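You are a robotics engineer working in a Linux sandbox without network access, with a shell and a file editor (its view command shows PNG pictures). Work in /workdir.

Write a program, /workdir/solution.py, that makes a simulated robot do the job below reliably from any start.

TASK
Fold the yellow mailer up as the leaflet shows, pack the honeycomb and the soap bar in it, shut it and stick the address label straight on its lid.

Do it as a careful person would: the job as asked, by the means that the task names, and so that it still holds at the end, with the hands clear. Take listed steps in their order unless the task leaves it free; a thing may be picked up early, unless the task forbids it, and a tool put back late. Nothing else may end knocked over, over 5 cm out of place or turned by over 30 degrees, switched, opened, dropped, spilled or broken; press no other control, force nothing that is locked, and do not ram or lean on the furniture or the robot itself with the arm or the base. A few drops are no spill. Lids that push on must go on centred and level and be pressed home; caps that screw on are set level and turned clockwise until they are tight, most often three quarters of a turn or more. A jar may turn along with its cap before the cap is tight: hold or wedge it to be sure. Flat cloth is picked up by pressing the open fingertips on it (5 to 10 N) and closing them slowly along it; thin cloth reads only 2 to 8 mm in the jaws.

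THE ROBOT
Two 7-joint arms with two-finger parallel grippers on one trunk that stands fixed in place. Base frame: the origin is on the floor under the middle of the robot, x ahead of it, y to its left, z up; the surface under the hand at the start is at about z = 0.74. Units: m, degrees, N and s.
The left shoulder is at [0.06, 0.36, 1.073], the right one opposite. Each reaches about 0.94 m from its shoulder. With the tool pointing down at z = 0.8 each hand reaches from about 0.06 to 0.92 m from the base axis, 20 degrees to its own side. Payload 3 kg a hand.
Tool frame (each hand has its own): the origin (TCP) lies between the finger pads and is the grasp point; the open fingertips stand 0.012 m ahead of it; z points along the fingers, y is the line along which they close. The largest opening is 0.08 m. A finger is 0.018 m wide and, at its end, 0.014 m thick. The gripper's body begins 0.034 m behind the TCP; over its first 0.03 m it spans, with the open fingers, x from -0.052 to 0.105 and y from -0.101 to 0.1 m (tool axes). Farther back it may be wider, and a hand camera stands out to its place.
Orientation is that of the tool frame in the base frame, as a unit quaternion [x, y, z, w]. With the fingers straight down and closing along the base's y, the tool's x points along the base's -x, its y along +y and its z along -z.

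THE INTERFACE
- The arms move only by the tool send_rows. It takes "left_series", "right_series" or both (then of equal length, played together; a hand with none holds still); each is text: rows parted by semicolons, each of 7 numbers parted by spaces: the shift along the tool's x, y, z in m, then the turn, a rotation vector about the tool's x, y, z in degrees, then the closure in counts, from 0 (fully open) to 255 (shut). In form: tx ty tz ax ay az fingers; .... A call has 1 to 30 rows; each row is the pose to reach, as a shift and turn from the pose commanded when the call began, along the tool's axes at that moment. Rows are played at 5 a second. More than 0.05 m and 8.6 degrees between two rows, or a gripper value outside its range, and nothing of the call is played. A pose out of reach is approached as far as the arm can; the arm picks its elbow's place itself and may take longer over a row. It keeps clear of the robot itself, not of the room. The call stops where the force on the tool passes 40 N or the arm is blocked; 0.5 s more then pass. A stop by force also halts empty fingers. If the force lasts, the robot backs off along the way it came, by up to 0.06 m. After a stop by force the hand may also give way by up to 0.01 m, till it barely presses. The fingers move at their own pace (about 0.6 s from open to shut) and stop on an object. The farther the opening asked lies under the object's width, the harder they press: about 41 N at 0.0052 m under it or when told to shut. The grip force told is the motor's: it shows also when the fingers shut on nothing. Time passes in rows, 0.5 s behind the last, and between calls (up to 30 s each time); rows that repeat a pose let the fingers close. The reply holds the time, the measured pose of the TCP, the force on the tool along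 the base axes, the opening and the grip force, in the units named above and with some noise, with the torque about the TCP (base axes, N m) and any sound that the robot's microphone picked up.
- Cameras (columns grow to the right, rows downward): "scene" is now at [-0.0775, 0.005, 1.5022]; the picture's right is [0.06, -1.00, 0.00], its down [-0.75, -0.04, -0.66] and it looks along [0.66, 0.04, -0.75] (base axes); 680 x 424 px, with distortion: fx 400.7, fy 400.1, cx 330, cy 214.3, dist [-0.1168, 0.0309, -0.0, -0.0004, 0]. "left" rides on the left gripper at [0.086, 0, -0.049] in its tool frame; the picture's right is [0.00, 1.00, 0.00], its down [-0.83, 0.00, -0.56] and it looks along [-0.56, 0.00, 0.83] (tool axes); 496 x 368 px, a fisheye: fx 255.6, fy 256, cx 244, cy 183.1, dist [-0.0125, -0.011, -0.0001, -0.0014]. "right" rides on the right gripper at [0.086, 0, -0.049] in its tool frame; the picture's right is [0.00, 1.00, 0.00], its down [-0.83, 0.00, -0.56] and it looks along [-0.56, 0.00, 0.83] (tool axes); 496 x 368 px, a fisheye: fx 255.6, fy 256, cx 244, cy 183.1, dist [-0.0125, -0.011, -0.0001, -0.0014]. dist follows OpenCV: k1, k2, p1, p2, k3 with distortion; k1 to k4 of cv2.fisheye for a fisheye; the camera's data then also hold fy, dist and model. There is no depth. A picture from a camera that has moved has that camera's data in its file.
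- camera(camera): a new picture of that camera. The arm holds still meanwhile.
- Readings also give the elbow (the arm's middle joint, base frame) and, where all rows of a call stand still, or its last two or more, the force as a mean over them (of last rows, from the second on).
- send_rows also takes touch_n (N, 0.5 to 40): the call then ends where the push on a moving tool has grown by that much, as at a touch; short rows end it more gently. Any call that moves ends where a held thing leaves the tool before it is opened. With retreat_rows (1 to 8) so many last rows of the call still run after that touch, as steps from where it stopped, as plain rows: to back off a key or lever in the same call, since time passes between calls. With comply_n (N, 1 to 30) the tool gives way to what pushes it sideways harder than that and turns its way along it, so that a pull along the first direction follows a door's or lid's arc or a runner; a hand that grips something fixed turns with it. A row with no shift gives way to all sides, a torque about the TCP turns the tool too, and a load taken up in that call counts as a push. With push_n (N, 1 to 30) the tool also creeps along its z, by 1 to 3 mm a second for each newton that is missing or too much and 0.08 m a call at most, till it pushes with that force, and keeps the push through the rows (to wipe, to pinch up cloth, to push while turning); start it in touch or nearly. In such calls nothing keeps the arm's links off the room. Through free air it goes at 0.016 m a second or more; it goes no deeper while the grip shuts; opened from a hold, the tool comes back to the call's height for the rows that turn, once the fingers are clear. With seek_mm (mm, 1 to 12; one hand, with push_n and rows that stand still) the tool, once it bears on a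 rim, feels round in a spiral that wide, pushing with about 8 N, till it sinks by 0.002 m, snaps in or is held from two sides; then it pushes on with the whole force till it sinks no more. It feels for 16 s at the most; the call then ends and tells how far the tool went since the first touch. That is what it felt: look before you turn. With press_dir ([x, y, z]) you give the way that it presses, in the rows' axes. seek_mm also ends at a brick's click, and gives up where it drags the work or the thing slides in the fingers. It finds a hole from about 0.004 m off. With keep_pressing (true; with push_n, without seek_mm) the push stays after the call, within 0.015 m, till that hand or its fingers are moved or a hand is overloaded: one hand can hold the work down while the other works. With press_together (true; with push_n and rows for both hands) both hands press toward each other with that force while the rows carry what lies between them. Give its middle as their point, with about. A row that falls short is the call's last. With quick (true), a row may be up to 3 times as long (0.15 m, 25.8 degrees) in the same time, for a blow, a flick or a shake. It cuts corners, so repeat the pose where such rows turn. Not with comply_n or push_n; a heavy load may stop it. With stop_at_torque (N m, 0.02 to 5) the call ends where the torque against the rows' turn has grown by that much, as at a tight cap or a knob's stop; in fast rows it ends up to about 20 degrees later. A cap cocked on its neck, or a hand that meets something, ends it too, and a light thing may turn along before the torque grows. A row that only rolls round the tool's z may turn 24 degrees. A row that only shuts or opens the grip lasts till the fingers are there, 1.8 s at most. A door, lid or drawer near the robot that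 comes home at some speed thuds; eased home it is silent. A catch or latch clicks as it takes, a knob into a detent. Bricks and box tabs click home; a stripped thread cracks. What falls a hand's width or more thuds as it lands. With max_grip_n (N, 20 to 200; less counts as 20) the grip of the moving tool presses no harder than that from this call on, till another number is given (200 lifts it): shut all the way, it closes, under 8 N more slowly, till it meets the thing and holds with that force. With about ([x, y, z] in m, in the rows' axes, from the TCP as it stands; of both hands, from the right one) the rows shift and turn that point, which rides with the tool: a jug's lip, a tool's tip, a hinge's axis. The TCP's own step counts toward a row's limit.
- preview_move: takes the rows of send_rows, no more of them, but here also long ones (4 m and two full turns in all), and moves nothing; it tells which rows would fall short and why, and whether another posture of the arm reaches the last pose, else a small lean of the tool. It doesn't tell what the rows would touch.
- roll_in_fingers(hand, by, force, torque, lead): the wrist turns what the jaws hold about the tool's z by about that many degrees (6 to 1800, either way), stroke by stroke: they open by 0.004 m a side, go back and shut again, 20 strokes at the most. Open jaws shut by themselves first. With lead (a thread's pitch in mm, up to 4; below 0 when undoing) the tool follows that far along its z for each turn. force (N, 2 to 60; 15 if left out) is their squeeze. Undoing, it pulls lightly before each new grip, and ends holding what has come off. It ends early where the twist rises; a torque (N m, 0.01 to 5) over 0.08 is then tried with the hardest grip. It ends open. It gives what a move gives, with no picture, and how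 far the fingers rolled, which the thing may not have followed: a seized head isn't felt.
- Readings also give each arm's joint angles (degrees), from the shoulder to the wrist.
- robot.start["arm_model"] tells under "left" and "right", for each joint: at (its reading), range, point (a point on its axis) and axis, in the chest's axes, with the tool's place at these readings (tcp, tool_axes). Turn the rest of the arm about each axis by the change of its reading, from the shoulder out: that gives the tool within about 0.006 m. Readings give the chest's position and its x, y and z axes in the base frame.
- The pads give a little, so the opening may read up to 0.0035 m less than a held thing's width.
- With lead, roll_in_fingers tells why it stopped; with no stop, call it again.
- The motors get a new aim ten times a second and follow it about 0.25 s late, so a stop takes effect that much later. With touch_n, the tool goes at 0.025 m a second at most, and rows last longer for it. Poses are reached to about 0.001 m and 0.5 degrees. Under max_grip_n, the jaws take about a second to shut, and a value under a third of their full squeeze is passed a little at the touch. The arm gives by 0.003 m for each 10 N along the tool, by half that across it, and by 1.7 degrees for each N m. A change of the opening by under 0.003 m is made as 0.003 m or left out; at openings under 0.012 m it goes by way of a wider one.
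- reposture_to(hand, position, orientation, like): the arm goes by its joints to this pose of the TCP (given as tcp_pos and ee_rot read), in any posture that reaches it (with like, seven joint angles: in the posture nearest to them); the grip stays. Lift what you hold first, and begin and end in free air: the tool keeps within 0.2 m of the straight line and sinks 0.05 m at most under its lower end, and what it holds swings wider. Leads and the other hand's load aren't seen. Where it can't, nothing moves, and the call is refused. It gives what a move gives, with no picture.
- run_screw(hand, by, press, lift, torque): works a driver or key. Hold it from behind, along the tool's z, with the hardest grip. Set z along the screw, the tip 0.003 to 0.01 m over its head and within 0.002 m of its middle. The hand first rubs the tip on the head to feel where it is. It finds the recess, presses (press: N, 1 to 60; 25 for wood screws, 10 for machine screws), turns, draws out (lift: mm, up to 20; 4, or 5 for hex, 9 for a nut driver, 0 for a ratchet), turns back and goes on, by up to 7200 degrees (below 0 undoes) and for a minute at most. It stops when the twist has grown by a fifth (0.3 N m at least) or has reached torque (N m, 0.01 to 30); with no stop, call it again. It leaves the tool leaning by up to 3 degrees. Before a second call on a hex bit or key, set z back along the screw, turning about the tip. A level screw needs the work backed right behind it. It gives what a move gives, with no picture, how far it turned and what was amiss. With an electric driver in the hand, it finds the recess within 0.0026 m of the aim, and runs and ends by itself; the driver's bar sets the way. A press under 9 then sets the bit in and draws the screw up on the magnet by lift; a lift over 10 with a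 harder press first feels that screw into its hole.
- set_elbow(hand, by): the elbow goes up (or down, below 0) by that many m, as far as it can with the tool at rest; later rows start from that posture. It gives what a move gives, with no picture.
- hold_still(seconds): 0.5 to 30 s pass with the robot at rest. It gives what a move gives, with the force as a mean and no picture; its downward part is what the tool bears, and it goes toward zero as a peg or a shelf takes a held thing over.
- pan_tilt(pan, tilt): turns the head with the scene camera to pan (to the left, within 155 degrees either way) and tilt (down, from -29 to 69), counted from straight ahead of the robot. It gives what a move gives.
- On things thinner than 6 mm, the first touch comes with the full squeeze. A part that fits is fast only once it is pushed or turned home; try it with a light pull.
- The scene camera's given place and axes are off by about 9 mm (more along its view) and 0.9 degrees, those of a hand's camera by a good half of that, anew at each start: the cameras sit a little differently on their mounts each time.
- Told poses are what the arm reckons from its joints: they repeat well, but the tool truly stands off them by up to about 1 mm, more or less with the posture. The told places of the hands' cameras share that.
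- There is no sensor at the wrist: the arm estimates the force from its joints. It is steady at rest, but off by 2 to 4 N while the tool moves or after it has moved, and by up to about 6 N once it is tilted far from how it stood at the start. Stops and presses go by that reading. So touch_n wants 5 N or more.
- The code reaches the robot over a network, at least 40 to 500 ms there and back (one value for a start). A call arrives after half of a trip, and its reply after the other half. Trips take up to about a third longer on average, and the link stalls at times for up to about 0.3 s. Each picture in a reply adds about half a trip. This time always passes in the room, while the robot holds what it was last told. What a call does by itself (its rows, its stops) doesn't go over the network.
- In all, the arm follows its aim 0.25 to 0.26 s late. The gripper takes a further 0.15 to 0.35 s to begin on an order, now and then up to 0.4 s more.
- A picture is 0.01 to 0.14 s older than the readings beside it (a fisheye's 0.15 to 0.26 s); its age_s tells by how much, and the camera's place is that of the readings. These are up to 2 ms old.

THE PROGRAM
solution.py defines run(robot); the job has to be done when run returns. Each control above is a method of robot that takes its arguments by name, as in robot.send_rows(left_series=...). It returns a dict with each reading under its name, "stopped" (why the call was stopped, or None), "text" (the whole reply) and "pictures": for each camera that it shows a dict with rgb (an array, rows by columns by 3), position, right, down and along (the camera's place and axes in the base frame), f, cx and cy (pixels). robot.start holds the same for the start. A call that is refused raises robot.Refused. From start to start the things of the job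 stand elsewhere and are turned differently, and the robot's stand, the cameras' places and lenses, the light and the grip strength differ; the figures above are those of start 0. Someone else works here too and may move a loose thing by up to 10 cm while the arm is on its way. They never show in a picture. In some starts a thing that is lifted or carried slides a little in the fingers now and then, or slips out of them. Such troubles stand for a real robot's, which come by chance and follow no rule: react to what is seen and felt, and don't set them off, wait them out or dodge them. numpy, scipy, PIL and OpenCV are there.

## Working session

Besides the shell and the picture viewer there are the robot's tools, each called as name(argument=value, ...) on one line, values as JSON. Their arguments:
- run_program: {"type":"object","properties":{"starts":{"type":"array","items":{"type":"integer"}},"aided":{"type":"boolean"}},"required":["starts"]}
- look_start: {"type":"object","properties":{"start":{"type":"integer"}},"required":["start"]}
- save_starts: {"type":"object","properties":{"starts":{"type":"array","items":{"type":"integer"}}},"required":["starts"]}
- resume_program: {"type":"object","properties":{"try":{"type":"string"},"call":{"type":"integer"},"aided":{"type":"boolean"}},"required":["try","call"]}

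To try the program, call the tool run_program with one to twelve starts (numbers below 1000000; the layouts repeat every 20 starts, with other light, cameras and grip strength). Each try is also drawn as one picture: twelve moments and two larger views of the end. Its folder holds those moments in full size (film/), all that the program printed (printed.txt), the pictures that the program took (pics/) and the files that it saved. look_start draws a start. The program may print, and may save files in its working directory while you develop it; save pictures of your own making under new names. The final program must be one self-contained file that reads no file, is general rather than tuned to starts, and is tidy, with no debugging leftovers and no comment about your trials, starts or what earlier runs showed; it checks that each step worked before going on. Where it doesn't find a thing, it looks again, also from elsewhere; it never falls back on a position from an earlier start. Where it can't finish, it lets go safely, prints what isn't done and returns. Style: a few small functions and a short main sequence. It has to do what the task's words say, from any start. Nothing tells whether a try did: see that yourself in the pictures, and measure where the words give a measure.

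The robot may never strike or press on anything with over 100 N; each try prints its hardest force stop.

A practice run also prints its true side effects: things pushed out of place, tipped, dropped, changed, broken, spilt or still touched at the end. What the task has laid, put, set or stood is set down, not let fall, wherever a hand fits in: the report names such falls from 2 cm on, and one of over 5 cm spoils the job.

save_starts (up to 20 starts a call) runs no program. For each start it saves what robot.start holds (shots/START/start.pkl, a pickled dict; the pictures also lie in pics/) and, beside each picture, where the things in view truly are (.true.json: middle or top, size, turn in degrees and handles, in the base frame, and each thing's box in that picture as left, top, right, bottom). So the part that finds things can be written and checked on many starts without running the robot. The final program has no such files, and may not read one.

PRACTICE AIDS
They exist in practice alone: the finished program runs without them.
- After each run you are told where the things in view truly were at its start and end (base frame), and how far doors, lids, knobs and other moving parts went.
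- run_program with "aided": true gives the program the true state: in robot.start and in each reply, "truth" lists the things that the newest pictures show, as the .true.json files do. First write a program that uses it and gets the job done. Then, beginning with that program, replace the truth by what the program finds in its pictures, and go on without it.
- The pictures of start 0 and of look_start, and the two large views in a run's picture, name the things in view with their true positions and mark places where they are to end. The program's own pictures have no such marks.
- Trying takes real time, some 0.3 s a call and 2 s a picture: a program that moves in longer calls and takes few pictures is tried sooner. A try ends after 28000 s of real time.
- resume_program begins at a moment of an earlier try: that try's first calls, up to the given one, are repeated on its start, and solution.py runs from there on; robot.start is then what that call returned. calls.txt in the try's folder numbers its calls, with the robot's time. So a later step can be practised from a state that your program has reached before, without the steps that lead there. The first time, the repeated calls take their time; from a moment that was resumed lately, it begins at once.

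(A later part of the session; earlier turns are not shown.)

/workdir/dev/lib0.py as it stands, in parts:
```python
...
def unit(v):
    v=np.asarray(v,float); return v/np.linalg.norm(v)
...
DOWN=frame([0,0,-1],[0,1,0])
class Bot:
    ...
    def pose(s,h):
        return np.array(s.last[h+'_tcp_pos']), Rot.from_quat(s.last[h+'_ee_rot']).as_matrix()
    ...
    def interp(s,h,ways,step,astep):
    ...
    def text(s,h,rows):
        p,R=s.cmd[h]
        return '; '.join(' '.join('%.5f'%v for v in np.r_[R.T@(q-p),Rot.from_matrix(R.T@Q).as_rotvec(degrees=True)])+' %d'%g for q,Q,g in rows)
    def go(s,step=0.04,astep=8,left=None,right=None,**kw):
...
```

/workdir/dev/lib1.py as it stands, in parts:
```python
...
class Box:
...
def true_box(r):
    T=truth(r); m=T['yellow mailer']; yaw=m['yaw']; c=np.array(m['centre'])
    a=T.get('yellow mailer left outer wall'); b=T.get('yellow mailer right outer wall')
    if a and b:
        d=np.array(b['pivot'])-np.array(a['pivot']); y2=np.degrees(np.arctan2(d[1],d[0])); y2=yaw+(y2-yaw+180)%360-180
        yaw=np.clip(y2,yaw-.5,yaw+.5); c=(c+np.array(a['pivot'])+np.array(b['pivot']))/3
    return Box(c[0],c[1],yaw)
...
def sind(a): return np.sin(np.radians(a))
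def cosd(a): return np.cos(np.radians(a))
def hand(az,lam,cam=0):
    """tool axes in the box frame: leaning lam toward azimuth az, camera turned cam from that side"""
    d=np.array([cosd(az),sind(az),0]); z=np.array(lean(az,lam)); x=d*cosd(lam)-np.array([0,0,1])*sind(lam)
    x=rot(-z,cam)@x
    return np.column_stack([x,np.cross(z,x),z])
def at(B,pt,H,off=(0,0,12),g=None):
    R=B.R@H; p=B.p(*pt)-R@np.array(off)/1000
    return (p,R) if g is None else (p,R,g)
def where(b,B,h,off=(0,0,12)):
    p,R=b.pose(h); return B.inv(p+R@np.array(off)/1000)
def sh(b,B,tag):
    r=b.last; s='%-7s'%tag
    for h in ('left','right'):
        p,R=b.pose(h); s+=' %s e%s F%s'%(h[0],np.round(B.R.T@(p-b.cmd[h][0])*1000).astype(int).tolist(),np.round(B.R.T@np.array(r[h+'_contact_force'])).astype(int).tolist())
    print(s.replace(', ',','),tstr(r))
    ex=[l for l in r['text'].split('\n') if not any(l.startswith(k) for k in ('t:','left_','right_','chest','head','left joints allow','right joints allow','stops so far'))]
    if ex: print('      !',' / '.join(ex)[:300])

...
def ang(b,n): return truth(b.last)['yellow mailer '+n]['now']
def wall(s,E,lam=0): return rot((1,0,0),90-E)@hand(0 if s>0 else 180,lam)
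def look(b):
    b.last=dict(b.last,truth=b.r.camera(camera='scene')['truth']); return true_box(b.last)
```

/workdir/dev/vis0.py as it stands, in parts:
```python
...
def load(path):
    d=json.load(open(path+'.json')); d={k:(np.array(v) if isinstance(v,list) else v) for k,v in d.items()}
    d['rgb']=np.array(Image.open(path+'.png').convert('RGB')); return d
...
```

```bash
cd /workdir && cat dev/geo.py && cat dev/e8.py && cat dev/g1.py && cat dev/vis0.py
```

```text
"""offline clearance model; lengths mm, box frame"""
import pickle, numpy as np, cv2
from scipy.spatial import cKDTree
from scipy.optimize import least_squares
exec(open('/workdir/dev/lib0.py').read()); exec(open('/workdir/dev/lib1.py').read())
AM=pickle.load(open('/workdir/shots/0/start.pkl','rb'))['arm_model']
CH=np.array([0,0,1.073])
def joints(h):
    m=AM[h]; return [{k:m[k][i] for k in ('at','range','point','axis')} for i in range(7)]
def fk(h,q):
    R=np.eye(3); t=np.zeros(3); T=[]
    for j,a in zip(joints(h),q):
        ax=R@np.array(j['axis']); pt=R@np.array(j['point'])+t
        Q=rot(ax,a-j['at']); R=Q@R; t=Q@(t-pt)+pt; T.append((pt+CH,ax))
    m=AM[h]; return R@np.array(m['tcp'])+t+CH, R@np.array(m['tool_axes']).T, T
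def ik(h,p,R,q0=None):
    J=joints(h); lo=np.array([j['range'][0] for j in J]); hi=np.array([j['range'][1] for j in J])
    q0=np.array([j['at'] for j in J]) if q0 is None else q0
    def f(q):
        a,A,_=fk(h,q); return np.r_[(a-p)*1000,Rot.from_matrix(A@R.T).as_rotvec(degrees=True)*3,q[2]*0.02,q[4]*0.004]
    s=least_squares(f,np.clip(q0,lo+4,hi-4),bounds=(lo+3,hi-3)); return s.x,np.linalg.norm(s.fun[:6])
def hull(lo,hi,z0,z1,d=5):
    """surface points of a frustum with rectangles lo=(x0,x1,y0,y1) at z0 and hi at z1"""
    P=[]; n=max(2,int(abs(z1-z0)/d)+1)
    for i,t in enumerate(np.linspace(0,1,n)):
        x0,x1,y0,y1=np.array(lo)*(1-t)+np.array(hi)*t
        X,Y=np.meshgrid(np.linspace(x0,x1,max(2,int(abs(x1-x0)/d)+1)),np.linspace(y0,y1,max(2,int(abs(y1-y0)/d)+1)))
        m=np.ones(X.shape,bool)
        if 0<i<n-1: m[1:-1,1:-1]=False
        P.append(np.c_[X[m],Y[m],np.full(m.sum(),z0+(z1-z0)*t)])
    return np.vstack(P)
def cyl(a,b,r,d=8):
    a,b=np.array(a,float),np.array(b,float); F=frame(b-a,np.array([.31,.57,.76])); P=[]
    for t in np.linspace(0,1,max(2,int(np.linalg.norm(b-a)/d))):
        for rr in ([r] if 0<t<1 else np.arange(r,1,-d)):
            th=np.linspace(0,6.283,max(4,int(6.283*rr/d))); P.append(a+(b-a)*t+rr*(np.outer(np.cos(th),F[:,0])+np.outer(np.sin(th),F[:,1])))
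    return np.vstack(P)
RIG={'body':hull((-18,18,-100,100),(-28,28,-100,100),-34,-100),'conn':hull((-52,-28,-14,14),(-52,-28,-14,14),-42,-80),
     'cam':np.vstack([hull((75,105,-12,12),(75,105,-12,12),-45,-80),cyl((25,0,-90),(90,0,-75),7,5)]),
     'l7':np.vstack([cyl((0,0,-100),(0,0,-160),44),cyl((0,40,-125),(0,90,-125),20)])}
def handpts(o):
    f=[hull((-9,9,s*o/2,s*(o/2+14)),(-10,10,s*o/2,s*(o/2+26)),12,-20,2) for s in (1,-1)]+[hull((-10,10,s*o/2,s*(o/2+26)),(-10,10,s*o/2,s*(o/2+26)),-20,-34,4) for s in (1,-1)]
    return dict(RIG,fin=np.vstack(f))
def armpts(B,h,pose,o):
    p,R=pose[:2]; q,err=ik(h,p,R); _,_,T=fk(h,q)
    out={k:(p*1000+v@R.T) for k,v in handpts(o).items()}
    def meet(a,b):
        s=np.linalg.lstsq(np.c_[a[1],-b[1]],b[0]-a[0],rcond=None)[0]; return (a[0]+a[1]*s[0])*1000
    W=meet(T[4],T[5]); a6=T[5][1]; a5=T[4][1]; z=R[:,2]; top=p*1000-207*z
    a6=a6*SG[h]; a5=a5*np.sign(a5@(W-T[3][0]*1000))
    out['l6']=np.vstack([cyl(W-45*a6,W+40*a6,48),cyl(top+50*z,top-75*z,44)])
    out['l5']=np.vstack([cyl(W+40*a6,W+125*a6,48),cyl(W+90*a6,W+80*a6-150*a5,32),cyl(W+30*a6-160*a5,W-330*a5,58)])
    return {k:(v-B.o*1000)@B.R for k,v in out.items()},q,err
SG={h:-np.sign(fk(h,[0,0,0,120,0,60,0])[2][5][1][1]) for h in ('left','right')}
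def poly(P,d=2.5):
    P=np.array(P,float); lo,hi=P.min(0),P.max(0); X,Y=np.meshgrid(np.arange(lo[0],hi[0]+.1,d),np.arange(lo[1],hi[1]+.1,d)); G=np.c_[X.ravel(),Y.ravel()]
    G=G[[cv2.pointPolygonTest(P.astype(np.float32),(float(a),float(b)),False)>=0 for a,b in G]]
    E=np.vstack([np.linspace(a,b,int(np.linalg.norm(b-a)/1.5)+2) for a,b in zip(P,np.roll(P,1,0))]); G=np.vstack([G,E])
    return np.c_[G,np.full(len(G),1.5)]
def rect(u0,u1,v0,v1): return poly([(u0,v0),(u1,v0),(u1,v1),(u0,v1)])
PAN={'base':(None,None,None,rect(-88.5,88.5,-61.5,61.5)),'F':('base',(0,-61.5),(-1,0),rect(-85,85,-123.5,-61.5)),'B':('base',(0,61.5),(1,0),rect(-85,85,61.5,124)),
     'lid':('B',(0,124),(1,0),rect(-77,77,124,244)),'tuck':('lid',(0,244),(1,0),poly([(-72,244),(72,244),(72,287),(60,299),(-60,299),(-72,287)]))}
for s,n,N in ((1,'r','R'),(-1,'l','L')):
    m=lambda P:poly([(s*a,b) for a,b in P])
    PAN[n+'fe']=('F',(s*85,0),(0,-s),m([(85,-65),(142,-65),(142,-105),(117,-119),(85,-120)]))
    PAN[n+'be']=('B',(s*85,0),(0,-s),m([(85,65),(142,65),(142,106),(117,120),(85,121)]))
    PAN[n+'w']=('lid',(s*77,0),(0,-s),m([(77,126),(100,137),(118,157),(131,178),(131,218),(77,236)]))
    PAN[N+'o']=('base',(s*88.5,0),(0,-s),m([(88.5,-62.5),(151.5,-62.5),(151.5,62.5),(88.5,62.5)]))
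    PAN[N+'t']=(N+'o',(s*151.5,0),(0,-s),m([(151.5,-59),(158.5,-59),(158.5,59),(151.5,59)]))
    PAN[N+'i']=(N+'t',(s*158.5,0),(0,-s),m([(158.5,-58.5),(219,-56),(219,56),(158.5,58.5)]))
def place(n,P,A):
    P=np.asarray(P,float)
    while PAN[n][0]:
        par,o,ax,_=PAN[n]; o=np.array([*o,1.5]); P=(P-o)@rot((*ax,0),A.get(n,0)).T+o; n=par
    return P
def card(A): return {n:place(n,PAN[n][3],A) for n in PAN}
def gap(a,b): return cKDTree(b).query(a,distance_upper_bound=60)[0].min()
def report(tag,B,A,left=None,right=None,lim=8,alim=45):
    C=card(A) if A is not None else {}; S={}; s=tag+':'
    for h,x in (('left',left),('right',right)):
        if x is None: continue
        S[h],q,err=armpts(B,h,x[0],x[1])
        if err>2: s+=' %s UNREACH %.0f q%s'%(h[0],err,np.round(q).astype(int).tolist())
        for k,v in S[h].items():
            if v[:,2].min()<lim: s+=' %s.%s/table %.0f'%(h[0],k,v[:,2].min())
            for n,c in C.items():
                g=gap(c,v)-1.5
                if g<lim: s+=' %s.%s/%s %.0f'%(h[0],k,n,g)
    if len(S)==2:
        L=sorted((gap(a,b),k,m) for k,a in S['left'].items() for m,b in S['right'].items())
        s+=' | '+' '.join('%s-%s %.0f'%(k,m,g) for g,k,m in L[:2] if g<alim)
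    print(s); return C,S
def draw(C,S,path):
    im=np.full((520,1560,3),255,np.uint8)
    for i,(ex,ey,oy) in enumerate((((1,0,0),(0,1,0),260),((1,0,0),(0,0,1),480),((0,1,0),(0,0,1),480))):
        ez=np.cross(ex,ey); P=[];K=[]
        for n,c in C.items(): P.append(c); K.append(np.tile((0,170+hash(n)%70,230),(len(c),1)))
        for h in S:
            for k,v in S[h].items(): P.append(v); K.append(np.tile((200,60,0) if h=='left' else (0,0,190),(len(v),1))*(1 if k in('fin','body','l6') else .55))
        P=np.vstack(P);K=np.vstack(K);o=np.argsort(P@ez); P,K=P[o],K[o]
        x=(P@ex*.8+260).astype(int); y=(oy-P@ey*.8).astype(int); m=(x>=0)&(x<519)&(y>=0)&(y<519)
        for dx,dy in((0,0),(1,0),(0,1)): im[y[m]+dy,x[m]+520*i+dx]=K[m]
    cv2.imwrite(path,im)
def run(robot):
    b=Bot(robot)
    b.go(left=[([0.45,0.45,1.0],DOWN)],right=[([0.45,-0.4,1.0],DOWN)])
    B=look(b)
    HH=hand(90,30,180); low=(-9,0,12); HP=hand(180,22); E=(9,14,12); U=-28; hu=18
    b.go(right=[at(B,(hu,0,150),HH,low,0),at(B,(hu,0,12),HH,low)],left=[at(B,(U,-132,150),HP,E,255),at(B,(U,-132,6),HP,E)]); sh(b,B,'above')
    b.go(step=0.001,left=[at(B,(U,-132,-5),HP,E)],touch_n=5)
    W=where(b,B,'left',E)[2]; print('table',W); W+=0.5
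    b.go(step=0.003,right=[at(B,(hu,0,-3.5),HH,low)],left=[at(B,(U,-132,W+2),HP,E),at(B,(U,-127,W+2),HP,E),at(B,(U,-127,W),HP,E)]); sh(b,B,'hold')
    b.go(step=0.002,left=[at(B,(U,-123.5+5,W),HP,E)]); sh(b,B,'push')
    def pt(a): return (U,-61.5-57*cosd(a)+a/14,W+59*sind(a))
    a0=0
    for a in (45,70,85):
        b.go(step=0.006,left=[at(B,pt(x),HP,E) for x in range(a0+5,a+1,5)]); sh(b,B,'a%d'%a); a0=a
    b.go(step=0.008,left=[at(B,pt(x),HP,E) for x in (70,55)]+[at(B,(U,-120,50),HP,E),at(B,(U,-125,80),HP,E)]); sh(b,B,'back')
    B=true_box(b.last)
    if ang(b,'front wall')<30: return
    def gp(be,E,g=None,s=47,dr=0): return at(B,(-40,61.5-(123-dr)*cosd(be)-s*cosd(E),1.5+(123-dr)*sind(be)+s*sind(E)),wall(-1,E),(0,0,0),g)
    b.go(left=[gp(0,58,40,95),gp(0,58)]); sh(b,B,'open')
    b.go(left=[gp(0,58,255)]*3,max_grip_n=200); sh(b,B,'grip')
    b.go(right=[at(B,(hu,0,40),HH,low),at(B,(150,50,120),HH,low)])
    B=Box(0.45,0.06,-90)
    b.go(step=0.02,left=[gp(0,60)]); sh(b,B,'moved')
    HH=hand(0,22); low=(9,0,12)
    b.go(right=[at(B,(45,190,120),HH,low,255),at(B,(45,190,12),HH,low)])
    b.go(step=0.004,right=[at(B,(45,190,-3),HH,low)]); sh(b,B,'hold')
    def EE(x): return 60+x*.4
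    b0=0
    for be in (30,60,80,100):
        b.go(step=0.01,left=[gp(x,EE(x),dr=2) for x in range(b0+5,be+1,5)]); sh(b,B,'b%d'%be); b0=be
    b.go(left=[gp(100,EE(100),dr=4)])
    b.go(right=[at(B,(45,190,30),HH,low),at(B,(200,190,100),HH,low),at(B,(300,150,200),HH,low)]); sh(b,B,'free')
    for be in (115,130,145,155):
        b.go(step=0.01,left=[gp(x,EE(x),dr=3) for x in range(b0+5,be+1,5)]); sh(b,B,'b%d'%be); b0=be
        if b.last['stopped']: break
    b.go(step=0.01,left=[gp(x,EE(x),dr=1) for x in range(b0-5,84,-5)]); sh(b,B,'back')
    b.go(step=0.01,left=[gp(x,56+x*.42) for x in range(80,-1,-5)]); sh(b,B,'down')
    b.go(left=[gp(0,x) for x in range(60,91,5)]); sh(b,B,'up')
    look(b); sh(b,B,'end')
exec(open('/workdir/dev/geo.py').read())
for B in (Box(0.47,0.06,-90),Box(0.60,0.15,-90)):
    hold=(at(B,(20,12,3),hand(90,30,180),(-9,0,12)),80)
    report('s1',B,{'F':42},(at(B,(-26,-100,38),hand(180,22),(9,14,12)),0),hold,lim=2)
    for a,d in ((17,8),(40,14),(58,27)):
        e=(-40,-61.5-62*cosd(a)-1.5*sind(a),1.5+62*sind(a)-1.5*cosd(a))
        report('s2 %d'%a,B,{'F':a},(at(B,e,wall(-1,58),(0,-20,12-d)),40),hold,lim=4)
for B in (Box(0.43,0.06,-90),Box(0.50,0.15,-90)):
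    hold=(at(B,(45,190,3),hand(0,22),(9,0,12)),0)
    for be in (0,60,100,155):
        E=60+be*.4; p=at(B,(-40,61.5-123*cosd(be)-47*cosd(E),1.5+123*sind(be)+47*sind(E)),wall(-1,E),(0,0,0))
        report('b%d'%be,B,None,(p,3),hold if be<110 else None,lim=2)
import numpy as np, cv2, json
from PIL import Image
def load(path):
    d=json.load(open(path+'.json')); d={k:(np.array(v) if isinstance(v,list) else v) for k,v in d.items()}
    d['rgb']=np.array(Image.open(path+'.png').convert('RGB')); return d
def project(pic,P):
    C=(np.asarray(P)-pic['position'])@np.column_stack([pic['right'],pic['down'],pic['along']])
    k=pic['dist']
    if pic['model']=='fisheye':
        r=np.hypot(C[...,0],C[...,1])+1e-12; th=np.arctan2(r,C[...,2]); t2=th*th
        s=th*(1+t2*(k[0]+t2*(k[1]+t2*(k[2]+t2*k[3]))))/r; x,y=C[...,0]*s,C[...,1]*s
    else:
        x,y=C[...,0]/C[...,2],C[...,1]/C[...,2]; r2=x*x+y*y; g=1+r2*(k[0]+r2*(k[1]+r2*k[4]))
        x,y=x*g+2*k[2]*x*y+k[3]*(r2+2*x*x), y*g+k[2]*(r2+2*y*y)+2*k[3]*x*y
    return np.stack([pic['f']*x+pic['cx'],pic['fy']*y+pic['cy']],-1)
def rectify(pic,o,ex,ey,xr,yr,res):
    xs=np.arange(xr[0],xr[1],res); ys=np.arange(yr[1],yr[0],-res)
    P=np.asarray(o)+xs[None,:,None]*np.asarray(ex)+ys[:,None,None]*np.asarray(ey)
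    uv=project(pic,P).astype(np.float32)
    return cv2.remap(pic['rgb'],uv[...,0],uv[...,1],cv2.INTER_CUBIC)
```

View /workdir/start0/pics/000_scene.png

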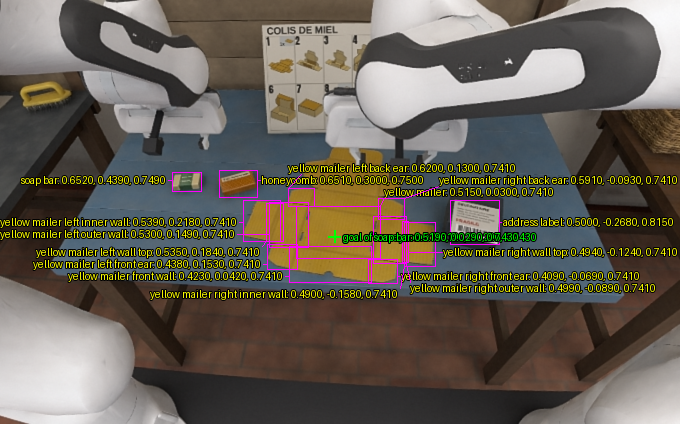

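```bash
cd /workdir && cat > dev/e9.py <<'EOF'
def run(robot):
    b=Bot(robot)
    b.go(left=[([0.35,0.25,0.95],DOWN)],right=[([0.45,-0.4,1.0],DOWN)])
    for edge in (0.18,0.26):
      for y in (0.05,0.15,0.25):
        B=Box(edge+0.075,y,-90); s='edge %.2f y %.2f:'%(edge,y)
        for E,lam in ((15,0),(30,0),(45,0),(58,0),(15,30),(30,30),(45,30),(15,50),(30,50)):
            p,R=at(B,(-45,-61.5-47*cosd(E),1.5+47*sind(E)),wall(-1,E,lam),(0,0,0))
            r=robot.preview_move(left_series=b.text('left',[(p,R,0)]))
            t=r['text']
            ok='short' not in t
            s+=' %d/%d:%s'%(E,lam,'ok' if ok else 'NO')
            if edge==0.18 and y==0.15: print(E,lam,t[:260].replace('\n',' / '))
        print(s)
EOF
cat dev/lib0.py dev/lib1.py dev/e9.py > solution.py
python3 - <<'EOF'
import json,glob
for i in range(20):
    T={t['name']:t for f in glob.glob('shots/%d/pics/*.true.json'%i) for t in (lambda d:d if isinstance(d,list) else d['things'])(json.load(open(f)))}
    print(i,[(k[:9],[round(x,2) for x in v.get('centre',v.get('top'))][:2],round(v.get('yaw',0))) for k,v in T.items() if not k.startswith('yellow mailer ') and not k.startswith('goal')])
EOF
```

```text
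0 [('yellow ma', [0.52, 0.03], -97), ('honeycomb', [0.65, 0.3], 115), ('soap bar', [0.65, 0.44], 99), ('address l', [0.5, -0.27], -104)]
1 [('yellow ma', [0.74, 0.04], 73), ('honeycomb', [0.58, 0.31], -69), ('soap bar', [0.69, 0.41], 11), ('address l', [0.68, -0.4], -54)]
2 [('yellow ma', [0.7, 0.13], 135), ('honeycomb', [0.69, 0.37], 147), ('soap bar', [0.82, 0.35], 134), ('address l', [0.6, -0.35], -78), ('label fee', [0.63, -0.34], -78)]
3 [('yellow ma', [0.46, 0.01], 155), ('honeycomb', [0.33, 0.35], -176), ('soap bar', [0.5, 0.33], 92), ('address l', [0.46, -0.35], -68), ('label fee', [0.49, -0.34], -68)]
4 [('yellow ma', [0.39, 0.11], -99), ('honeycomb', [0.48, 0.37], 85), ('soap bar', [0.55, 0.24], -99), ('address l', [0.51, -0.3], -73), ('label fee', [0.54, -0.29], -73)]
5 [('yellow ma', [0.53, -0.06], -136), ('honeycomb', [0.76, 0.26], -26), ('soap bar', [0.65, 0.22], 66), ('address l', [0.64, -0.45], -69), ('label fee', [0.67, -0.44], -69)]
6 [('yellow ma', [0.39, 0.09], -111), ('honeycomb', [0.38, 0.4], -145), ('soap bar', [0.63, 0.43], -105), ('address l', [0.33, -0.26], -63)]
7 [('yellow ma', [0.57, -0.03], -53), ('honeycomb', [0.42, 0.19], 9), ('soap bar', [0.43, 0.29], 153), ('address l', [0.56, -0.38], -109), ('label fee', [0.59, -0.39], -109)]
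8 [('yellow ma', [0.44, 0.03], 4), ('honeycomb', [0.36, 0.37], 87), ('soap bar', [0.61, 0.25], -25), ('address l', [0.35, -0.25], -120), ('label fee', [0.38, -0.27], -120)]
9 [('yellow ma', [0.51, 0.06], -55), ('honeycomb', [0.42, 0.47], 50), ('soap bar', [0.63, 0.49], 77), ('address l', [0.44, -0.27], -119), ('label fee', [0.47, -0.28], -119)]
10 [('yellow ma', [0.44, 0.05], -116), ('honeycomb', [0.45, 0.41], 119), ('soap bar', [0.67, 0.25], -31), ('address l', [0.51, -0.28], -69), ('label fee', [0.54, -0.27], -69)]
11 [('yellow ma', [0.51, 0.09], -42), ('honeycomb', [0.32, 0.4], 178), ('soap bar', [0.45, 0.35], -120), ('address l', [0.33, -0.38], -108)]
12 [('yellow ma', [0.58, 0.1], -150), ('honeycomb', [0.41, 0.28], -122), ('soap bar', [0.63, 0.35], 44), ('address l', [0.47, -0.3], -65), ('label fee', [0.5, -0.28], -65)]
13 [('yellow ma', [0.74, -0.03], 78), ('honeycomb', [0.81, 0.34], -55), ('soap bar', [0.55, 0.22], -135), ('address l', [0.49, -0.39], -73), ('label fee', [0.52, -0.38], -73)]
14 [('yellow ma', [0.63, 0.05], 92), ('honeycomb', [0.51, 0.22], -154), ('soap bar', [0.85, 0.17], -131), ('address l', [0.47, -0.29], -98), ('label fee', [0.51, -0.3], -98)]
15 [('yellow ma', [0.55, 0.02], 46), ('honeycomb', [0.57, 0.31], 70), ('soap bar', [0.45, 0.34], 77), ('address l', [0.53, -0.33], -59), ('label fee', [0.56, -0.32], -59)]
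16 [('yellow ma', [0.4, -0.08], -111), ('honeycomb', [0.33, 0.21], -165), ('soap bar', [0.46, 0.34], 55), ('address l', [0.45, -0.39], -84), ('label fee', [0.49, -0.39], -84)]
17 [('yellow ma', [0.5, -0.03], 38), ('honeycomb', [0.57, 0.3], -143), ('soap bar', [0.76, 0.28], 89), ('address l', [0.5, -0.35], -58), ('label fee', [0.53, -0.33], -58)]
18 [('yellow ma', [0.45, 0.05], -178), ('honeycomb', [0.43, 0.37], -77), ('soap bar', [0.57, 0.4], -177), ('address l', [0.5, -0.38], -100)]
19 [('yellow ma', [0.48, -0.09], 5), ('honeycomb', [0.43, 0.28], 30), ('soap bar', [0.55, 0.26], -146), ('address l', [0.48, -0.28], -129), ('label fee', [0.51, -0.3], -129)]
```

run_program(starts=[0])

```text
start 0: the program ran to its end; ended at 10 s after 55 calls; force stops 0; side effects: none; picture: runs/018_start0/film.png
truly, at the start (base frame, m): yellow mailer middle [0.515, 0.03, 0.741], turned -97.0 degrees; honeycomb middle [0.651, 0.3, 0.75], turned 115.0 degrees; yellow mailer inside top [0.519, 0.029, 0.743], turned -97.0 degrees; soap bar middle [0.652, 0.439, 0.749], turned 99.0 degrees; address label middle [0.5, -0.268, 0.815], turned -104.0 degrees; yellow mailer left inner wall middle [0.539, 0.218, 0.741], turned to 0.0 degrees (shut 90.0, open 0.0); yellow mailer left wall top middle [0.535, 0.184, 0.741], turned to 0.0 degrees (shut 90.0, open 0.0); yellow mailer left outer wall middle [0.53, 0.149, 0.741], turned to 0.0 degrees (shut 90.0, open 0.0); yellow mailer right front ear middle [0.409, -0.069, 0.741], turned to -0.0 degrees (shut 90.0, open 0.0); yellow mailer left front ear middle [0.438, 0.153, 0.741], turned to -0.0 degrees (shut 90.0, open 0.0); yellow mailer right outer wall middle [0.499, -0.089, 0.741], turned to 0.0 degrees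 (shut 90.0, open 0.0); yellow mailer front wall middle [0.423, 0.042, 0.741], turned to 0.0 degrees (shut 90.0, open 0.0); yellow mailer left back ear middle [0.62, 0.13, 0.741], turned to 0.0 degrees (shut 90.0, open 0.0); yellow mailer right wall top middle [0.494, -0.124, 0.741], turned to 0.0 degrees (shut 90.0, open 0.0); yellow mailer right inner wall middle [0.49, -0.158, 0.741], turned to 0.0 degrees (shut 90.0, open 0.0); yellow mailer right back ear middle [0.591, -0.093, 0.741], turned to 0.0 degrees (shut 90.0, open 0.0)
truly, at the end (base frame, m): yellow mailer middle [0.515, 0.03, 0.741], turned -97.0 degrees; honeycomb middle [0.651, 0.3, 0.75], turned 115.0 degrees; yellow mailer inside top [0.519, 0.029, 0.743], turned -97.0 degrees; soap bar middle [0.652, 0.439, 0.749], turned 99.0 degrees; address label middle [0.5, -0.268, 0.815], turned -104.0 degrees; yellow mailer left front ear middle [0.438, 0.153, 0.741], turned to -0.0 degrees (shut 90.0, open 0.0); label feeder middle [0.532, -0.276, 0.777], turned -104.0 degrees; yellow mailer left inner wall middle [0.539, 0.218, 0.741], turned to 0.0 degrees (shut 90.0, open 0.0); yellow mailer left wall top middle [0.535, 0.184, 0.741], turned to 0.0 degrees (shut 90.0, open 0.0); yellow mailer left outer wall middle [0.53, 0.149, 0.741], turned to 0.0 degrees (shut 90.0, open 0.0); yellow mailer front wall middle [0.423, 0.042, 0.741], turned to 0.0 degrees (shut 90.0, open 0.0); yellow mailer right inner wall middle [0.49, -0.158, 0.741], turned to 0.0 degrees (shut 90.0, open 0.0); yellow mailer left back ear middle [0.62, 0.13, 0.741], turned to 0.0 degrees (shut 90.0, open 0.0); yellow mailer right wall top middle [0.494, -0.124, 0.741], turned to 0.0 degrees (shut 90.0, open 0.0); yellow mailer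 right front ear middle [0.409, -0.069, 0.741], turned to -0.0 degrees (shut 90.0, open 0.0); yellow mailer back wall middle [0.607, 0.018, 0.741], turned to -0.0 degrees (shut 90.0, open 0.0)
truly, parts that move: yellow mailer left inner wall turns from 90 (shut) to 0 (open) degrees: 0 at the start, 0 to 0 on the way, 0 at the end; yellow mailer left wall top turns from 90 (shut) to 0 (open) degrees: 0 at the start, 0 to 0 on the way, 0 at the end; yellow mailer left outer wall turns from 90 (shut) to 0 (open) degrees: 0 at the start, 0 to 0 on the way, 0 at the end; yellow mailer right front ear turns from 90 (shut) to 0 (open) degrees: -0 at the start, -0 to -0 on the way, -0 at the end; yellow mailer left front ear turns from 90 (shut) to 0 (open) degrees: -0 at the start, -0 to -0 on the way, -0 at the end; yellow mailer right outer wall turns from 90 (shut) to 0 (open) degrees: 0 at the start, 0 to 0 on the way, 0 at the end; yellow mailer front wall turns from 90 (shut) to 0 (open) degrees: 0 at the start, 0 to 0 on the way, 0 at the end; yellow mailer left back ear turns from 90 (shut) to 0 (open) degrees: 0 at the start, 0 to 0 on the way, 0 at the end
edge 0.18 y 0.05: 15/0:NO 30/0:NO 45/0:NO 58/0:NO 15/30:NO 30/30:NO 45/30:NO 15/50:NO 30/50:NO
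15 0 left hand would fall short: row 1 (row 1: joint 2, 4 at its end (1 is at the shoulder); short by 0.229 m and 89.0 degrees; no clear posture reaches the last pose from here)
30 0 left hand would fall short: row 1 (row 1: joint 2, 4 at its end (1 is at the shoulder); short by 0.216 m and 81.0 degrees; no clear posture reaches the last pose from here)
45 0 left hand would fall short: row 1 (row 1: joint 2, 4 at its end (1 is at the shoulder); short by 0.199 m and 74.0 degrees; no clear posture reaches the last pose from here)
58 0 left hand would fall short: row 1 (row 1: joint 2, 4 at its end (1 is at the shoulder); short by 0.184 m and 68.0 degrees; no clear posture reaches the last pose from here; it does with the tool turned by [9.0, 11.0, 6.0] degrees about the base axes)
15 30 left hand would fall short: row 1 (row 1: joint 2, 4 at its end (1 is at the shoulder); short by 0.245 m and 110.0 degrees; no clear posture reaches the last pose from here)
30 30 left hand would fall short: row 1 (row 1: joint 4 at its end (1 is at the shoulder); short by 0.234 m and 101.0 degrees; no clear posture reaches the last pose from here)
45 30 left hand would fall short: row 1 (row 1: joint 4 at its end (1 is at the shoulder); short by 0.221 m and 94.0 degrees; no clear posture reaches the last pose from here)
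15 50 left hand would fall short: row 1 (row 1: joint 4 at its end (1 is at the shoulder); short by 0.252 m and 125.0 degrees; no clear posture reaches the last pose from here)
30 50 left hand would fall short: row 1 (row 1: joint 4 at its end (1 is at the shoulder); short by 0.24 m and 115.0 degrees; no clear posture reaches the last pose from here)
edge 0.18 y 0.15: 15/0:NO 30/0:NO 45/0:NO 58/0:NO 15/30:NO 30/30:NO 45/30:NO 15/50:NO 30/50:NO
edge 0.18 y 0.25: 15/0:NO 30/0:NO 45/0:NO 58/0:NO 15/30:NO 30/30:NO 45/30:NO 15/50:NO 30/50:NO
edge 0.26 y 0.05: 15/0:NO 30/0:NO 45/0:NO 58/0:ok 15/30:NO 30/30:NO 45/30:NO 15/50:NO 30/50:NO
edge 0.26 y 0.15: 15/0:NO 30/0:NO 45/0:NO 58/0:NO 15/30:NO 30/30:NO 45/30:NO 15/50:NO 30/50:NO
edge 0.26 y 0.25: 15/0:NO 30/0:NO 45/0:NO 58/0:NO 15/30:NO 30/30:NO 45/30:NO 15/50:NO 30/50:NO
```

```bash
cd /workdir
cat > dev/e10.py <<'EOF'
def lift_front(b,B):
    HH=hand(90,30,180); low=(-9,0,12); HP=hand(180,22); E=(9,14,12); U=-26; hu,hv=20,12
    b.go(right=[at(B,(hu,hv,150),HH,low,0),at(B,(hu,hv,12),HH,low)],left=[at(B,(U,-132,150),HP,E,255),at(B,(U,-132,6),HP,E)]); sh(b,B,'above')
    b.go(step=0.001,left=[at(B,(U,-132,-5),HP,E)],touch_n=5)
    W=where(b,B,'left',E)[2]; print('table',W); W+=0.5
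    b.go(step=0.003,right=[at(B,(hu,hv,-3.5),HH,low)],left=[at(B,(U,-132,W+2),HP,E),at(B,(U,-127,W+2),HP,E),at(B,(U,-127,W),HP,E)]); sh(b,B,'hold')
    b.go(step=0.002,left=[at(B,(U,-123.5+5,W),HP,E)]); sh(b,B,'push')
    def pt(a): return (U,-61.5-57*cosd(a)+a/14,W+55*sind(a))
    b.go(step=0.006,left=[at(B,pt(x),HP,E) for x in range(5,51,5)]); sh(b,B,'a')
    b.go(step=0.008,left=[at(B,pt(x),HP,E) for x in (40,30)]+[at(B,(U,-128,24),HP,E),at(B,(U,-140,40),HP,E)]); sh(b,B,'back')
    return HH,low,hu,hv
def scoop(b,B,a0=17):
    def sp(a,d,g=None): return at(B,(-40,-61.5-62*cosd(a)-1.5*sind(a),1.5+62*sind(a)-1.5*cosd(a)),wall(-1,58),(0,-20,12-d),g)
    p=sp(a0,8,128); n=B.R@np.array([0,-1,0]); 
    b.go(left=[(p[0]+n*0.012+[0,0,0.03],p[1],128),(p[0]+n*0.012,p[1])]); sh(b,B,'open')
    b.go(step=0.005,left=[p]+[sp(a,np.interp(a,[a0,40,58],[8,14,27])) for a in np.linspace(a0,58,6)]); sh(b,B,'scoop')
def run(robot):
    b=Bot(robot)
    b.go(left=[([0.45,0.45,1.0],DOWN)],right=[([0.45,-0.4,1.0],DOWN)])
    B=look(b)
    HH,low,hu,hv=lift_front(b,B)
    B=true_box(b.last)
    if ang(b,'front wall')<12: return
    scoop(b,B)
    B=true_box(b.last)
    def gp(be,E,g=None,s=47,dr=0): return at(B,(-40,61.5-(123-dr)*cosd(be)-s*cosd(E),1.5+(123-dr)*sind(be)+s*sind(E)),wall(-1,E),(0,0,0),g)
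    b.go(left=[gp(0,58,200),gp(0,58,255),gp(0,58),gp(0,58)],max_grip_n=200); sh(b,B,'grip')
    b.go(right=[at(B,(hu,hv,40),HH,low),at(B,(150,50,120),HH,low)])
    B=Box(0.46,0.06,-90)
    b.go(step=0.02,left=[gp(0,60)]); sh(b,B,'moved')
    HH=hand(0,22); low=(9,0,12)
    b.go(right=[at(B,(45,190,120),HH,low,255),at(B,(45,190,12),HH,low)])
    b.go(step=0.004,right=[at(B,(45,190,-3),HH,low)]); sh(b,B,'hold')
    def EE(x): return 60+x*.4
    b0=0
    for be in (30,60,80,100):
        b.go(step=0.01,left=[gp(x,EE(x),dr=2) for x in range(b0+5,be+1,5)]); sh(b,B,'b%d'%be); b0=be
    b.go(left=[gp(100,EE(100),dr=4)])
    b.go(right=[at(B,(45,190,30),HH,low),at(B,(200,190,100),HH,low),at(B,(300,150,200),HH,low)]); sh(b,B,'free')
    for be in (115,130,145,155):
        b.go(step=0.01,left=[gp(x,EE(x),dr=3) for x in range(b0+5,be+1,5)]); sh(b,B,'b%d'%be); b0=be
        if b.last['stopped']: break
    b.go(step=0.01,left=[gp(x,EE(x),dr=1) for x in range(b0-5,84,-5)]); sh(b,B,'back')
    b.go(step=0.01,left=[gp(x,56+x*.42) for x in range(80,-1,-5)]); sh(b,B,'down')
    b.go(left=[gp(0,x) for x in range(60,91,5)]); sh(b,B,'up')
    look(b); sh(b,B,'end')
EOF
cat dev/lib0.py dev/lib1.py dev/e10.py > solution.py
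```

```text
(no output)
```

run_program(starts=[0], aided=true)

```text
start 0: the program ran to its end; ended at 18 s after 8 calls; force stops 0; side effects: hp box is still touched; picture: runs/019_start0/film.png
truly, at the start (base frame, m): yellow mailer middle [0.515, 0.03, 0.741], turned -97.0 degrees; honeycomb middle [0.651, 0.3, 0.75], turned 115.0 degrees; yellow mailer inside top [0.519, 0.029, 0.743], turned -97.0 degrees; soap bar middle [0.652, 0.439, 0.749], turned 99.0 degrees; address label middle [0.5, -0.268, 0.815], turned -104.0 degrees; yellow mailer left inner wall middle [0.539, 0.218, 0.741], turned to 0.0 degrees (shut 90.0, open 0.0); yellow mailer left wall top middle [0.535, 0.184, 0.741], turned to 0.0 degrees (shut 90.0, open 0.0); yellow mailer left outer wall middle [0.53, 0.149, 0.741], turned to 0.0 degrees (shut 90.0, open 0.0); yellow mailer right front ear middle [0.409, -0.069, 0.741], turned to -0.0 degrees (shut 90.0, open 0.0); yellow mailer left front ear middle [0.438, 0.153, 0.741], turned to -0.0 degrees (shut 90.0, open 0.0); yellow mailer right outer wall middle [0.499, -0.089, 0.741], turned to 0.0 degrees (shut 90.0, open 0.0); yellow mailer front wall middle [0.423, 0.042, 0.741], turned to 0.0 degrees (shut 90.0, open 0.0); yellow mailer left back ear middle [0.62, 0.13, 0.741], turned to 0.0 degrees (shut 90.0, open 0.0); yellow mailer right wall top middle [0.494, -0.124, 0.741], turned to 0.0 degrees (shut 90.0, open 0.0); yellow mailer right inner wall middle [0.49, -0.158, 0.741], turned to 0.0 degrees (shut 90.0, open 0.0); yellow mailer right back ear middle [0.591, -0.093, 0.741], turned to 0.0 degrees (shut 90.0, open 0.0)
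truly, at the end (base frame, m): yellow mailer middle [0.523, 0.029, 0.741], turned -99.0 degrees; honeycomb middle [0.651, 0.3, 0.75], turned 115.0 degrees; yellow mailer inside top [0.527, 0.028, 0.743], turned -99.0 degrees; soap bar middle [0.652, 0.439, 0.749], turned 99.0 degrees; address label middle [0.5, -0.268, 0.815], turned -104.0 degrees; yellow mailer front wall middle [0.431, 0.043, 0.744], turned to 5.0 degrees (shut 90.0, open 0.0); yellow mailer back wall middle [0.615, 0.014, 0.742], turned to 0.0 degrees (shut 90.0, open 0.0); yellow mailer right outer wall middle [0.504, -0.09, 0.742], turned to 0.0 degrees (shut 90.0, open 0.0); yellow mailer right back ear middle [0.596, -0.096, 0.742], turned to 0.1 degrees (shut 90.0, open 0.0); yellow mailer left front ear middle [0.449, 0.154, 0.744], turned to 0.0 degrees (shut 90.0, open 0.0); yellow mailer right front ear middle [0.415, -0.069, 0.744], turned to 0.0 degrees (shut 90.0, open 0.0); yellow mailer right wall top middle [0.499, -0.125, 0.742], turned to -0.0 degrees (shut 90.0, open 0.0); yellow mailer left outer wall middle [0.541, 0.147, 0.742], turned to 0.1 degrees (shut 90.0, open 0.0); yellow mailer left back ear middle [0.63, 0.126, 0.742], turned to 0.0 degrees (shut 90.0, open 0.0); yellow mailer right inner wall middle [0.494, -0.158, 0.742], turned to -0.0 degrees (shut 90.0, open 0.0); yellow mailer left wall top middle [0.546, 0.182, 0.742], turned to 0.0 degrees (shut 90.0, open 0.0)
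truly, parts that move: yellow mailer left inner wall turns from 90 (shut) to 0 (open) degrees: 0 at the start, 0 to 0 on the way, 0 at the end; yellow mailer left wall top turns from 90 (shut) to 0 (open) degrees: 0 at the start, 0 to 0 on the way, 0 at the end; yellow mailer left outer wall turns from 90 (shut) to 0 (open) degrees: 0 at the start, 0 to 0.1 on the way, 0.1 at the end; yellow mailer right front ear turns from 90 (shut) to 0 (open) degrees: -0 at the start, -0 to -0 on the way, 0 at the end; yellow mailer left front ear turns from 90 (shut) to 0 (open) degrees: -0 at the start, -0 to -0 on the way, 0 at the end; yellow mailer right outer wall turns from 90 (shut) to 0 (open) degrees: 0 at the start, 0 to 0 on the way, 0 at the end; yellow mailer front wall turns from 90 (shut) to 0 (open) degrees: 0 at the start, 0 to 5 on the way, 5 at the end; yellow mailer left back ear turns from 90 (shut) to 0 (open) degrees: 0 at the start, 0 to 0 on the way, 0 at the end
above   l e[0,1,0] F[-1,-1,0] r e[-1,0,0] F[1,0,-2]  | [0.515, 0.03, 0.741] y-97 t0
table 0.5385557462024293
hold    l e[-1,0,0] F[0,-2,1] r e[-1,1,7] F[4,-6,16]  | [0.515, 0.03, 0.741] y-97 t0
push    l e[0,-2,0] F[-1,-7,2] r e[-1,3,7] F[2,-1,14]  | [0.518, 0.03, 0.741] y-98 t0
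a       l e[0,0,1] F[1,-1,1] r e[0,4,7] F[3,2,13] F=5 | [0.523, 0.029, 0.741] y-99 t0
back    l e[0,-1,0] F[-1,0,0] r e[0,4,7] F[3,2,12] F=5 | [0.523, 0.029, 0.741] y-99 t0
```

```bash
cd /workdir && cat > dev/e11.py <<'EOF'
def pd(b,B,h,d): return [round(float(x),4) for x in b.cmd[h][1].T@B.R@unit(d)]
def run(robot):
    b=Bot(robot)
    b.go(left=[([0.45,0.45,1.0],DOWN)],right=[([0.45,-0.4,1.0],DOWN)])
    B=look(b)
    HH=hand(90,30,180); low=(-9,0,12); HP=hand(180,22); E=(9,14,12); U=-26; hu,hv=20,12
    b.go(right=[at(B,(hu,hv,150),HH,low,0),at(B,(hu,hv,12),HH,low)],left=[at(B,(U,-132,150),HP,E,255),at(B,(U,-132,6),HP,E)]); sh(b,B,'above')
    b.go(step=0.001,left=[at(B,(U,-132,-5),HP,E)],touch_n=5)
    W=where(b,B,'left',E)[2]; print('table',W); W+=0.5
    b.go(step=0.003,right=[at(B,(hu,hv,-2),HH,low)],left=[at(B,(U,-132,W+2),HP,E),at(B,(U,-127,W+2),HP,E),at(B,(U,-127,W),HP,E)]); sh(b,B,'hold')
    b.go(right=[b.cmd['right']]*6,push_n=22,keep_pressing=True,press_dir=pd(b,B,'right',(0,0,-1))); sh(b,B,'hold2')
    b.go(left=[b.cmd['left']]*8,push_n=7,press_dir=pd(b,B,'left',(0,1,0))); sh(b,B,'push')
    print(where(b,B,'left',E), where(b,B,'right',low))
    for a0 in range(0,50,10):
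        p,R=b.cmd['left']; k=B.R@np.array([0,1,0])
        q=b.pose('left')[0]; p=p+k*((q-p)@k+0.002)
        b.cmd['left']=(p,R)
        w=[(p+B.R@np.array([0,60*(cosd(a0)-cosd(a)),60*(sind(a)-sind(a0))])/1000,R) for a in (a0+5,a0+10)]
        b.go(left=w,push_n=7,press_dir=pd(b,B,'left',(0,cosd(a0),-sind(a0)))); sh(b,B,'a%d'%(a0+10))
        print(where(b,B,'left',E), where(b,B,'right',low))
EOF
cat dev/lib0.py dev/lib1.py dev/e11.py > solution.py
```

```text
(no output)
```

run_program(starts=[0], aided=true)

```text
start 0: the program ran to its end; ended at 20 s after 12 calls; force stops 1, the hardest at 40 N; side effects: hp box is still touched; picture: runs/020_start0/film.png
truly, at the start (base frame, m): yellow mailer middle [0.515, 0.03, 0.741], turned -97.0 degrees; honeycomb middle [0.651, 0.3, 0.75], turned 115.0 degrees; yellow mailer inside top [0.519, 0.029, 0.743], turned -97.0 degrees; soap bar middle [0.652, 0.439, 0.749], turned 99.0 degrees; address label middle [0.5, -0.268, 0.815], turned -104.0 degrees; yellow mailer left inner wall middle [0.539, 0.218, 0.741], turned to 0.0 degrees (shut 90.0, open 0.0); yellow mailer left wall top middle [0.535, 0.184, 0.741], turned to 0.0 degrees (shut 90.0, open 0.0); yellow mailer left outer wall middle [0.53, 0.149, 0.741], turned to 0.0 degrees (shut 90.0, open 0.0); yellow mailer right front ear middle [0.409, -0.069, 0.741], turned to -0.0 degrees (shut 90.0, open 0.0); yellow mailer left front ear middle [0.438, 0.153, 0.741], turned to -0.0 degrees (shut 90.0, open 0.0); yellow mailer right outer wall middle [0.499, -0.089, 0.741], turned to 0.0 degrees (shut 90.0, open 0.0); yellow mailer front wall middle [0.423, 0.042, 0.741], turned to 0.0 degrees (shut 90.0, open 0.0); yellow mailer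 left back ear middle [0.62, 0.13, 0.741], turned to 0.0 degrees (shut 90.0, open 0.0); yellow mailer right wall top middle [0.494, -0.124, 0.741], turned to 0.0 degrees (shut 90.0, open 0.0); yellow mailer right inner wall middle [0.49, -0.158, 0.741], turned to 0.0 degrees (shut 90.0, open 0.0); yellow mailer right back ear middle [0.591, -0.093, 0.741], turned to 0.0 degrees (shut 90.0, open 0.0)
truly, at the end (base frame, m): yellow mailer middle [0.518, 0.03, 0.741], turned -98.0 degrees; honeycomb middle [0.651, 0.3, 0.75], turned 115.0 degrees; yellow mailer inside top [0.522, 0.03, 0.743], turned -98.0 degrees; soap bar middle [0.652, 0.439, 0.749], turned 99.0 degrees; address label middle [0.5, -0.268, 0.815], turned -104.0 degrees; yellow mailer front wall middle [0.426, 0.043, 0.742], turned to 1.2 degrees (shut 90.0, open 0.0); yellow mailer back wall middle [0.61, 0.018, 0.741], turned to -0.0 degrees (shut 90.0, open 0.0); yellow mailer right outer wall middle [0.502, -0.089, 0.742], turned to 0.0 degrees (shut 90.0, open 0.0); yellow mailer left front ear middle [0.442, 0.154, 0.742], turned to 0.0 degrees (shut 90.0, open 0.0); yellow mailer right back ear middle [0.594, -0.093, 0.742], turned to 0.0 degrees (shut 90.0, open 0.0); yellow mailer right wall top middle [0.497, -0.123, 0.742], turned to -0.0 degrees (shut 90.0, open 0.0); yellow mailer right front ear middle [0.412, -0.069, 0.742], turned to 0.0 degrees (shut 90.0, open 0.0); yellow mailer left outer wall middle [0.534, 0.149, 0.742], turned to 0.0 degrees (shut 90.0, open 0.0); yellow mailer left back ear middle [0.624, 0.129, 0.742], turned to 0.0 degrees (shut 90.0, open 0.0); yellow mailer right inner wall middle [0.493, -0.157, 0.742], turned to -0.0 degrees (shut 90.0, open 0.0); yellow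 mailer left wall top middle [0.539, 0.184, 0.742], turned to -0.0 degrees (shut 90.0, open 0.0)
truly, parts that move: yellow mailer left inner wall turns from 90 (shut) to 0 (open) degrees: 0 at the start, 0 to 0 on the way, 0 at the end; yellow mailer left wall top turns from 90 (shut) to 0 (open) degrees: 0 at the start, 0 to 0 on the way, -0 at the end; yellow mailer left outer wall turns from 90 (shut) to 0 (open) degrees: 0 at the start, 0 to 0 on the way, 0 at the end; yellow mailer right front ear turns from 90 (shut) to 0 (open) degrees: -0 at the start, -0 to -0 on the way, 0 at the end; yellow mailer left front ear turns from 90 (shut) to 0 (open) degrees: -0 at the start, -0 to -0 on the way, 0 at the end; yellow mailer right outer wall turns from 90 (shut) to 0 (open) degrees: 0 at the start, 0 to 0 on the way, 0 at the end; yellow mailer front wall turns from 90 (shut) to 0 (open) degrees: 0 at the start, 0 to 1.2 on the way, 1.2 at the end; yellow mailer left back ear turns from 90 (shut) to 0 (open) degrees: 0 at the start, 0 to 0 on the way, 0 at the end
above   l e[0,1,0] F[-1,-1,0] r e[-1,0,0] F[1,0,-2]  | [0.515, 0.03, 0.741] y-97 t0
table 0.5385557462024293
hold    l e[-1,0,0] F[1,-1,2] r e[-1,1,5] F[4,-4,11]  | [0.515, 0.03, 0.741] y-97 t0
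hold2   l e[-1,0,0] F[1,-1,2] r e[-1,1,5] F[5,-8,22]  | [0.515, 0.03, 0.741] y-97 t0
push    l e[0,0,0] F[0,-2,0] r e[0,0,0] F[1,0,0]  | [0.517, 0.03, 0.741] y-98 t0
      ! stopped in row 6 (right hand): the force on the tool passed its limit at 40 N (the readings are from after the stop); the commanded pose is now the measured one
[ -26.2339 -121.7151    1.396 ] [18.6915 14.5381  3.7052]
a10     l e[0,-1,-1] F[0,-1,0] r e[0,0,0] F[0,1,1] F=1 | [0.518, 0.03, 0.741] y-98 t0
[ -25.8764 -119.5831   11.0595] [18.8213 14.9593  3.6051]
a20     l e[0,2,-1] F[-1,-2,0] r e[0,0,0] F[0,1,1] F=1 | [0.518, 0.03, 0.741] y-98 t0
[ -26.0505 -112.8489   20.5595] [18.8343 14.8601  3.6051]
a30     l e[0,0,-2] F[0,-2,0] r e[0,0,0] F[0,0,2] F=1 | [0.518, 0.03, 0.741] y-98 t0
[ -26.1469 -106.7096   29.7595] [18.9631 14.7753  3.6052]
a40     l e[0,-1,-2] F[0,-1,0] r e[0,0,0] F[0,0,2] F=1 | [0.518, 0.03, 0.741] y-98 t0
[-26.3125 -99.2683  37.6595] [18.9631 14.7753  3.6052]
a50     l e[0,0,-5] F[1,-3,0] r e[0,0,0] F[0,0,2] F=1 | [0.518, 0.03, 0.741] y-98 t0
[-26.5779 -89.5205  42.7595] [18.9631 14.7753  3.6052]
```

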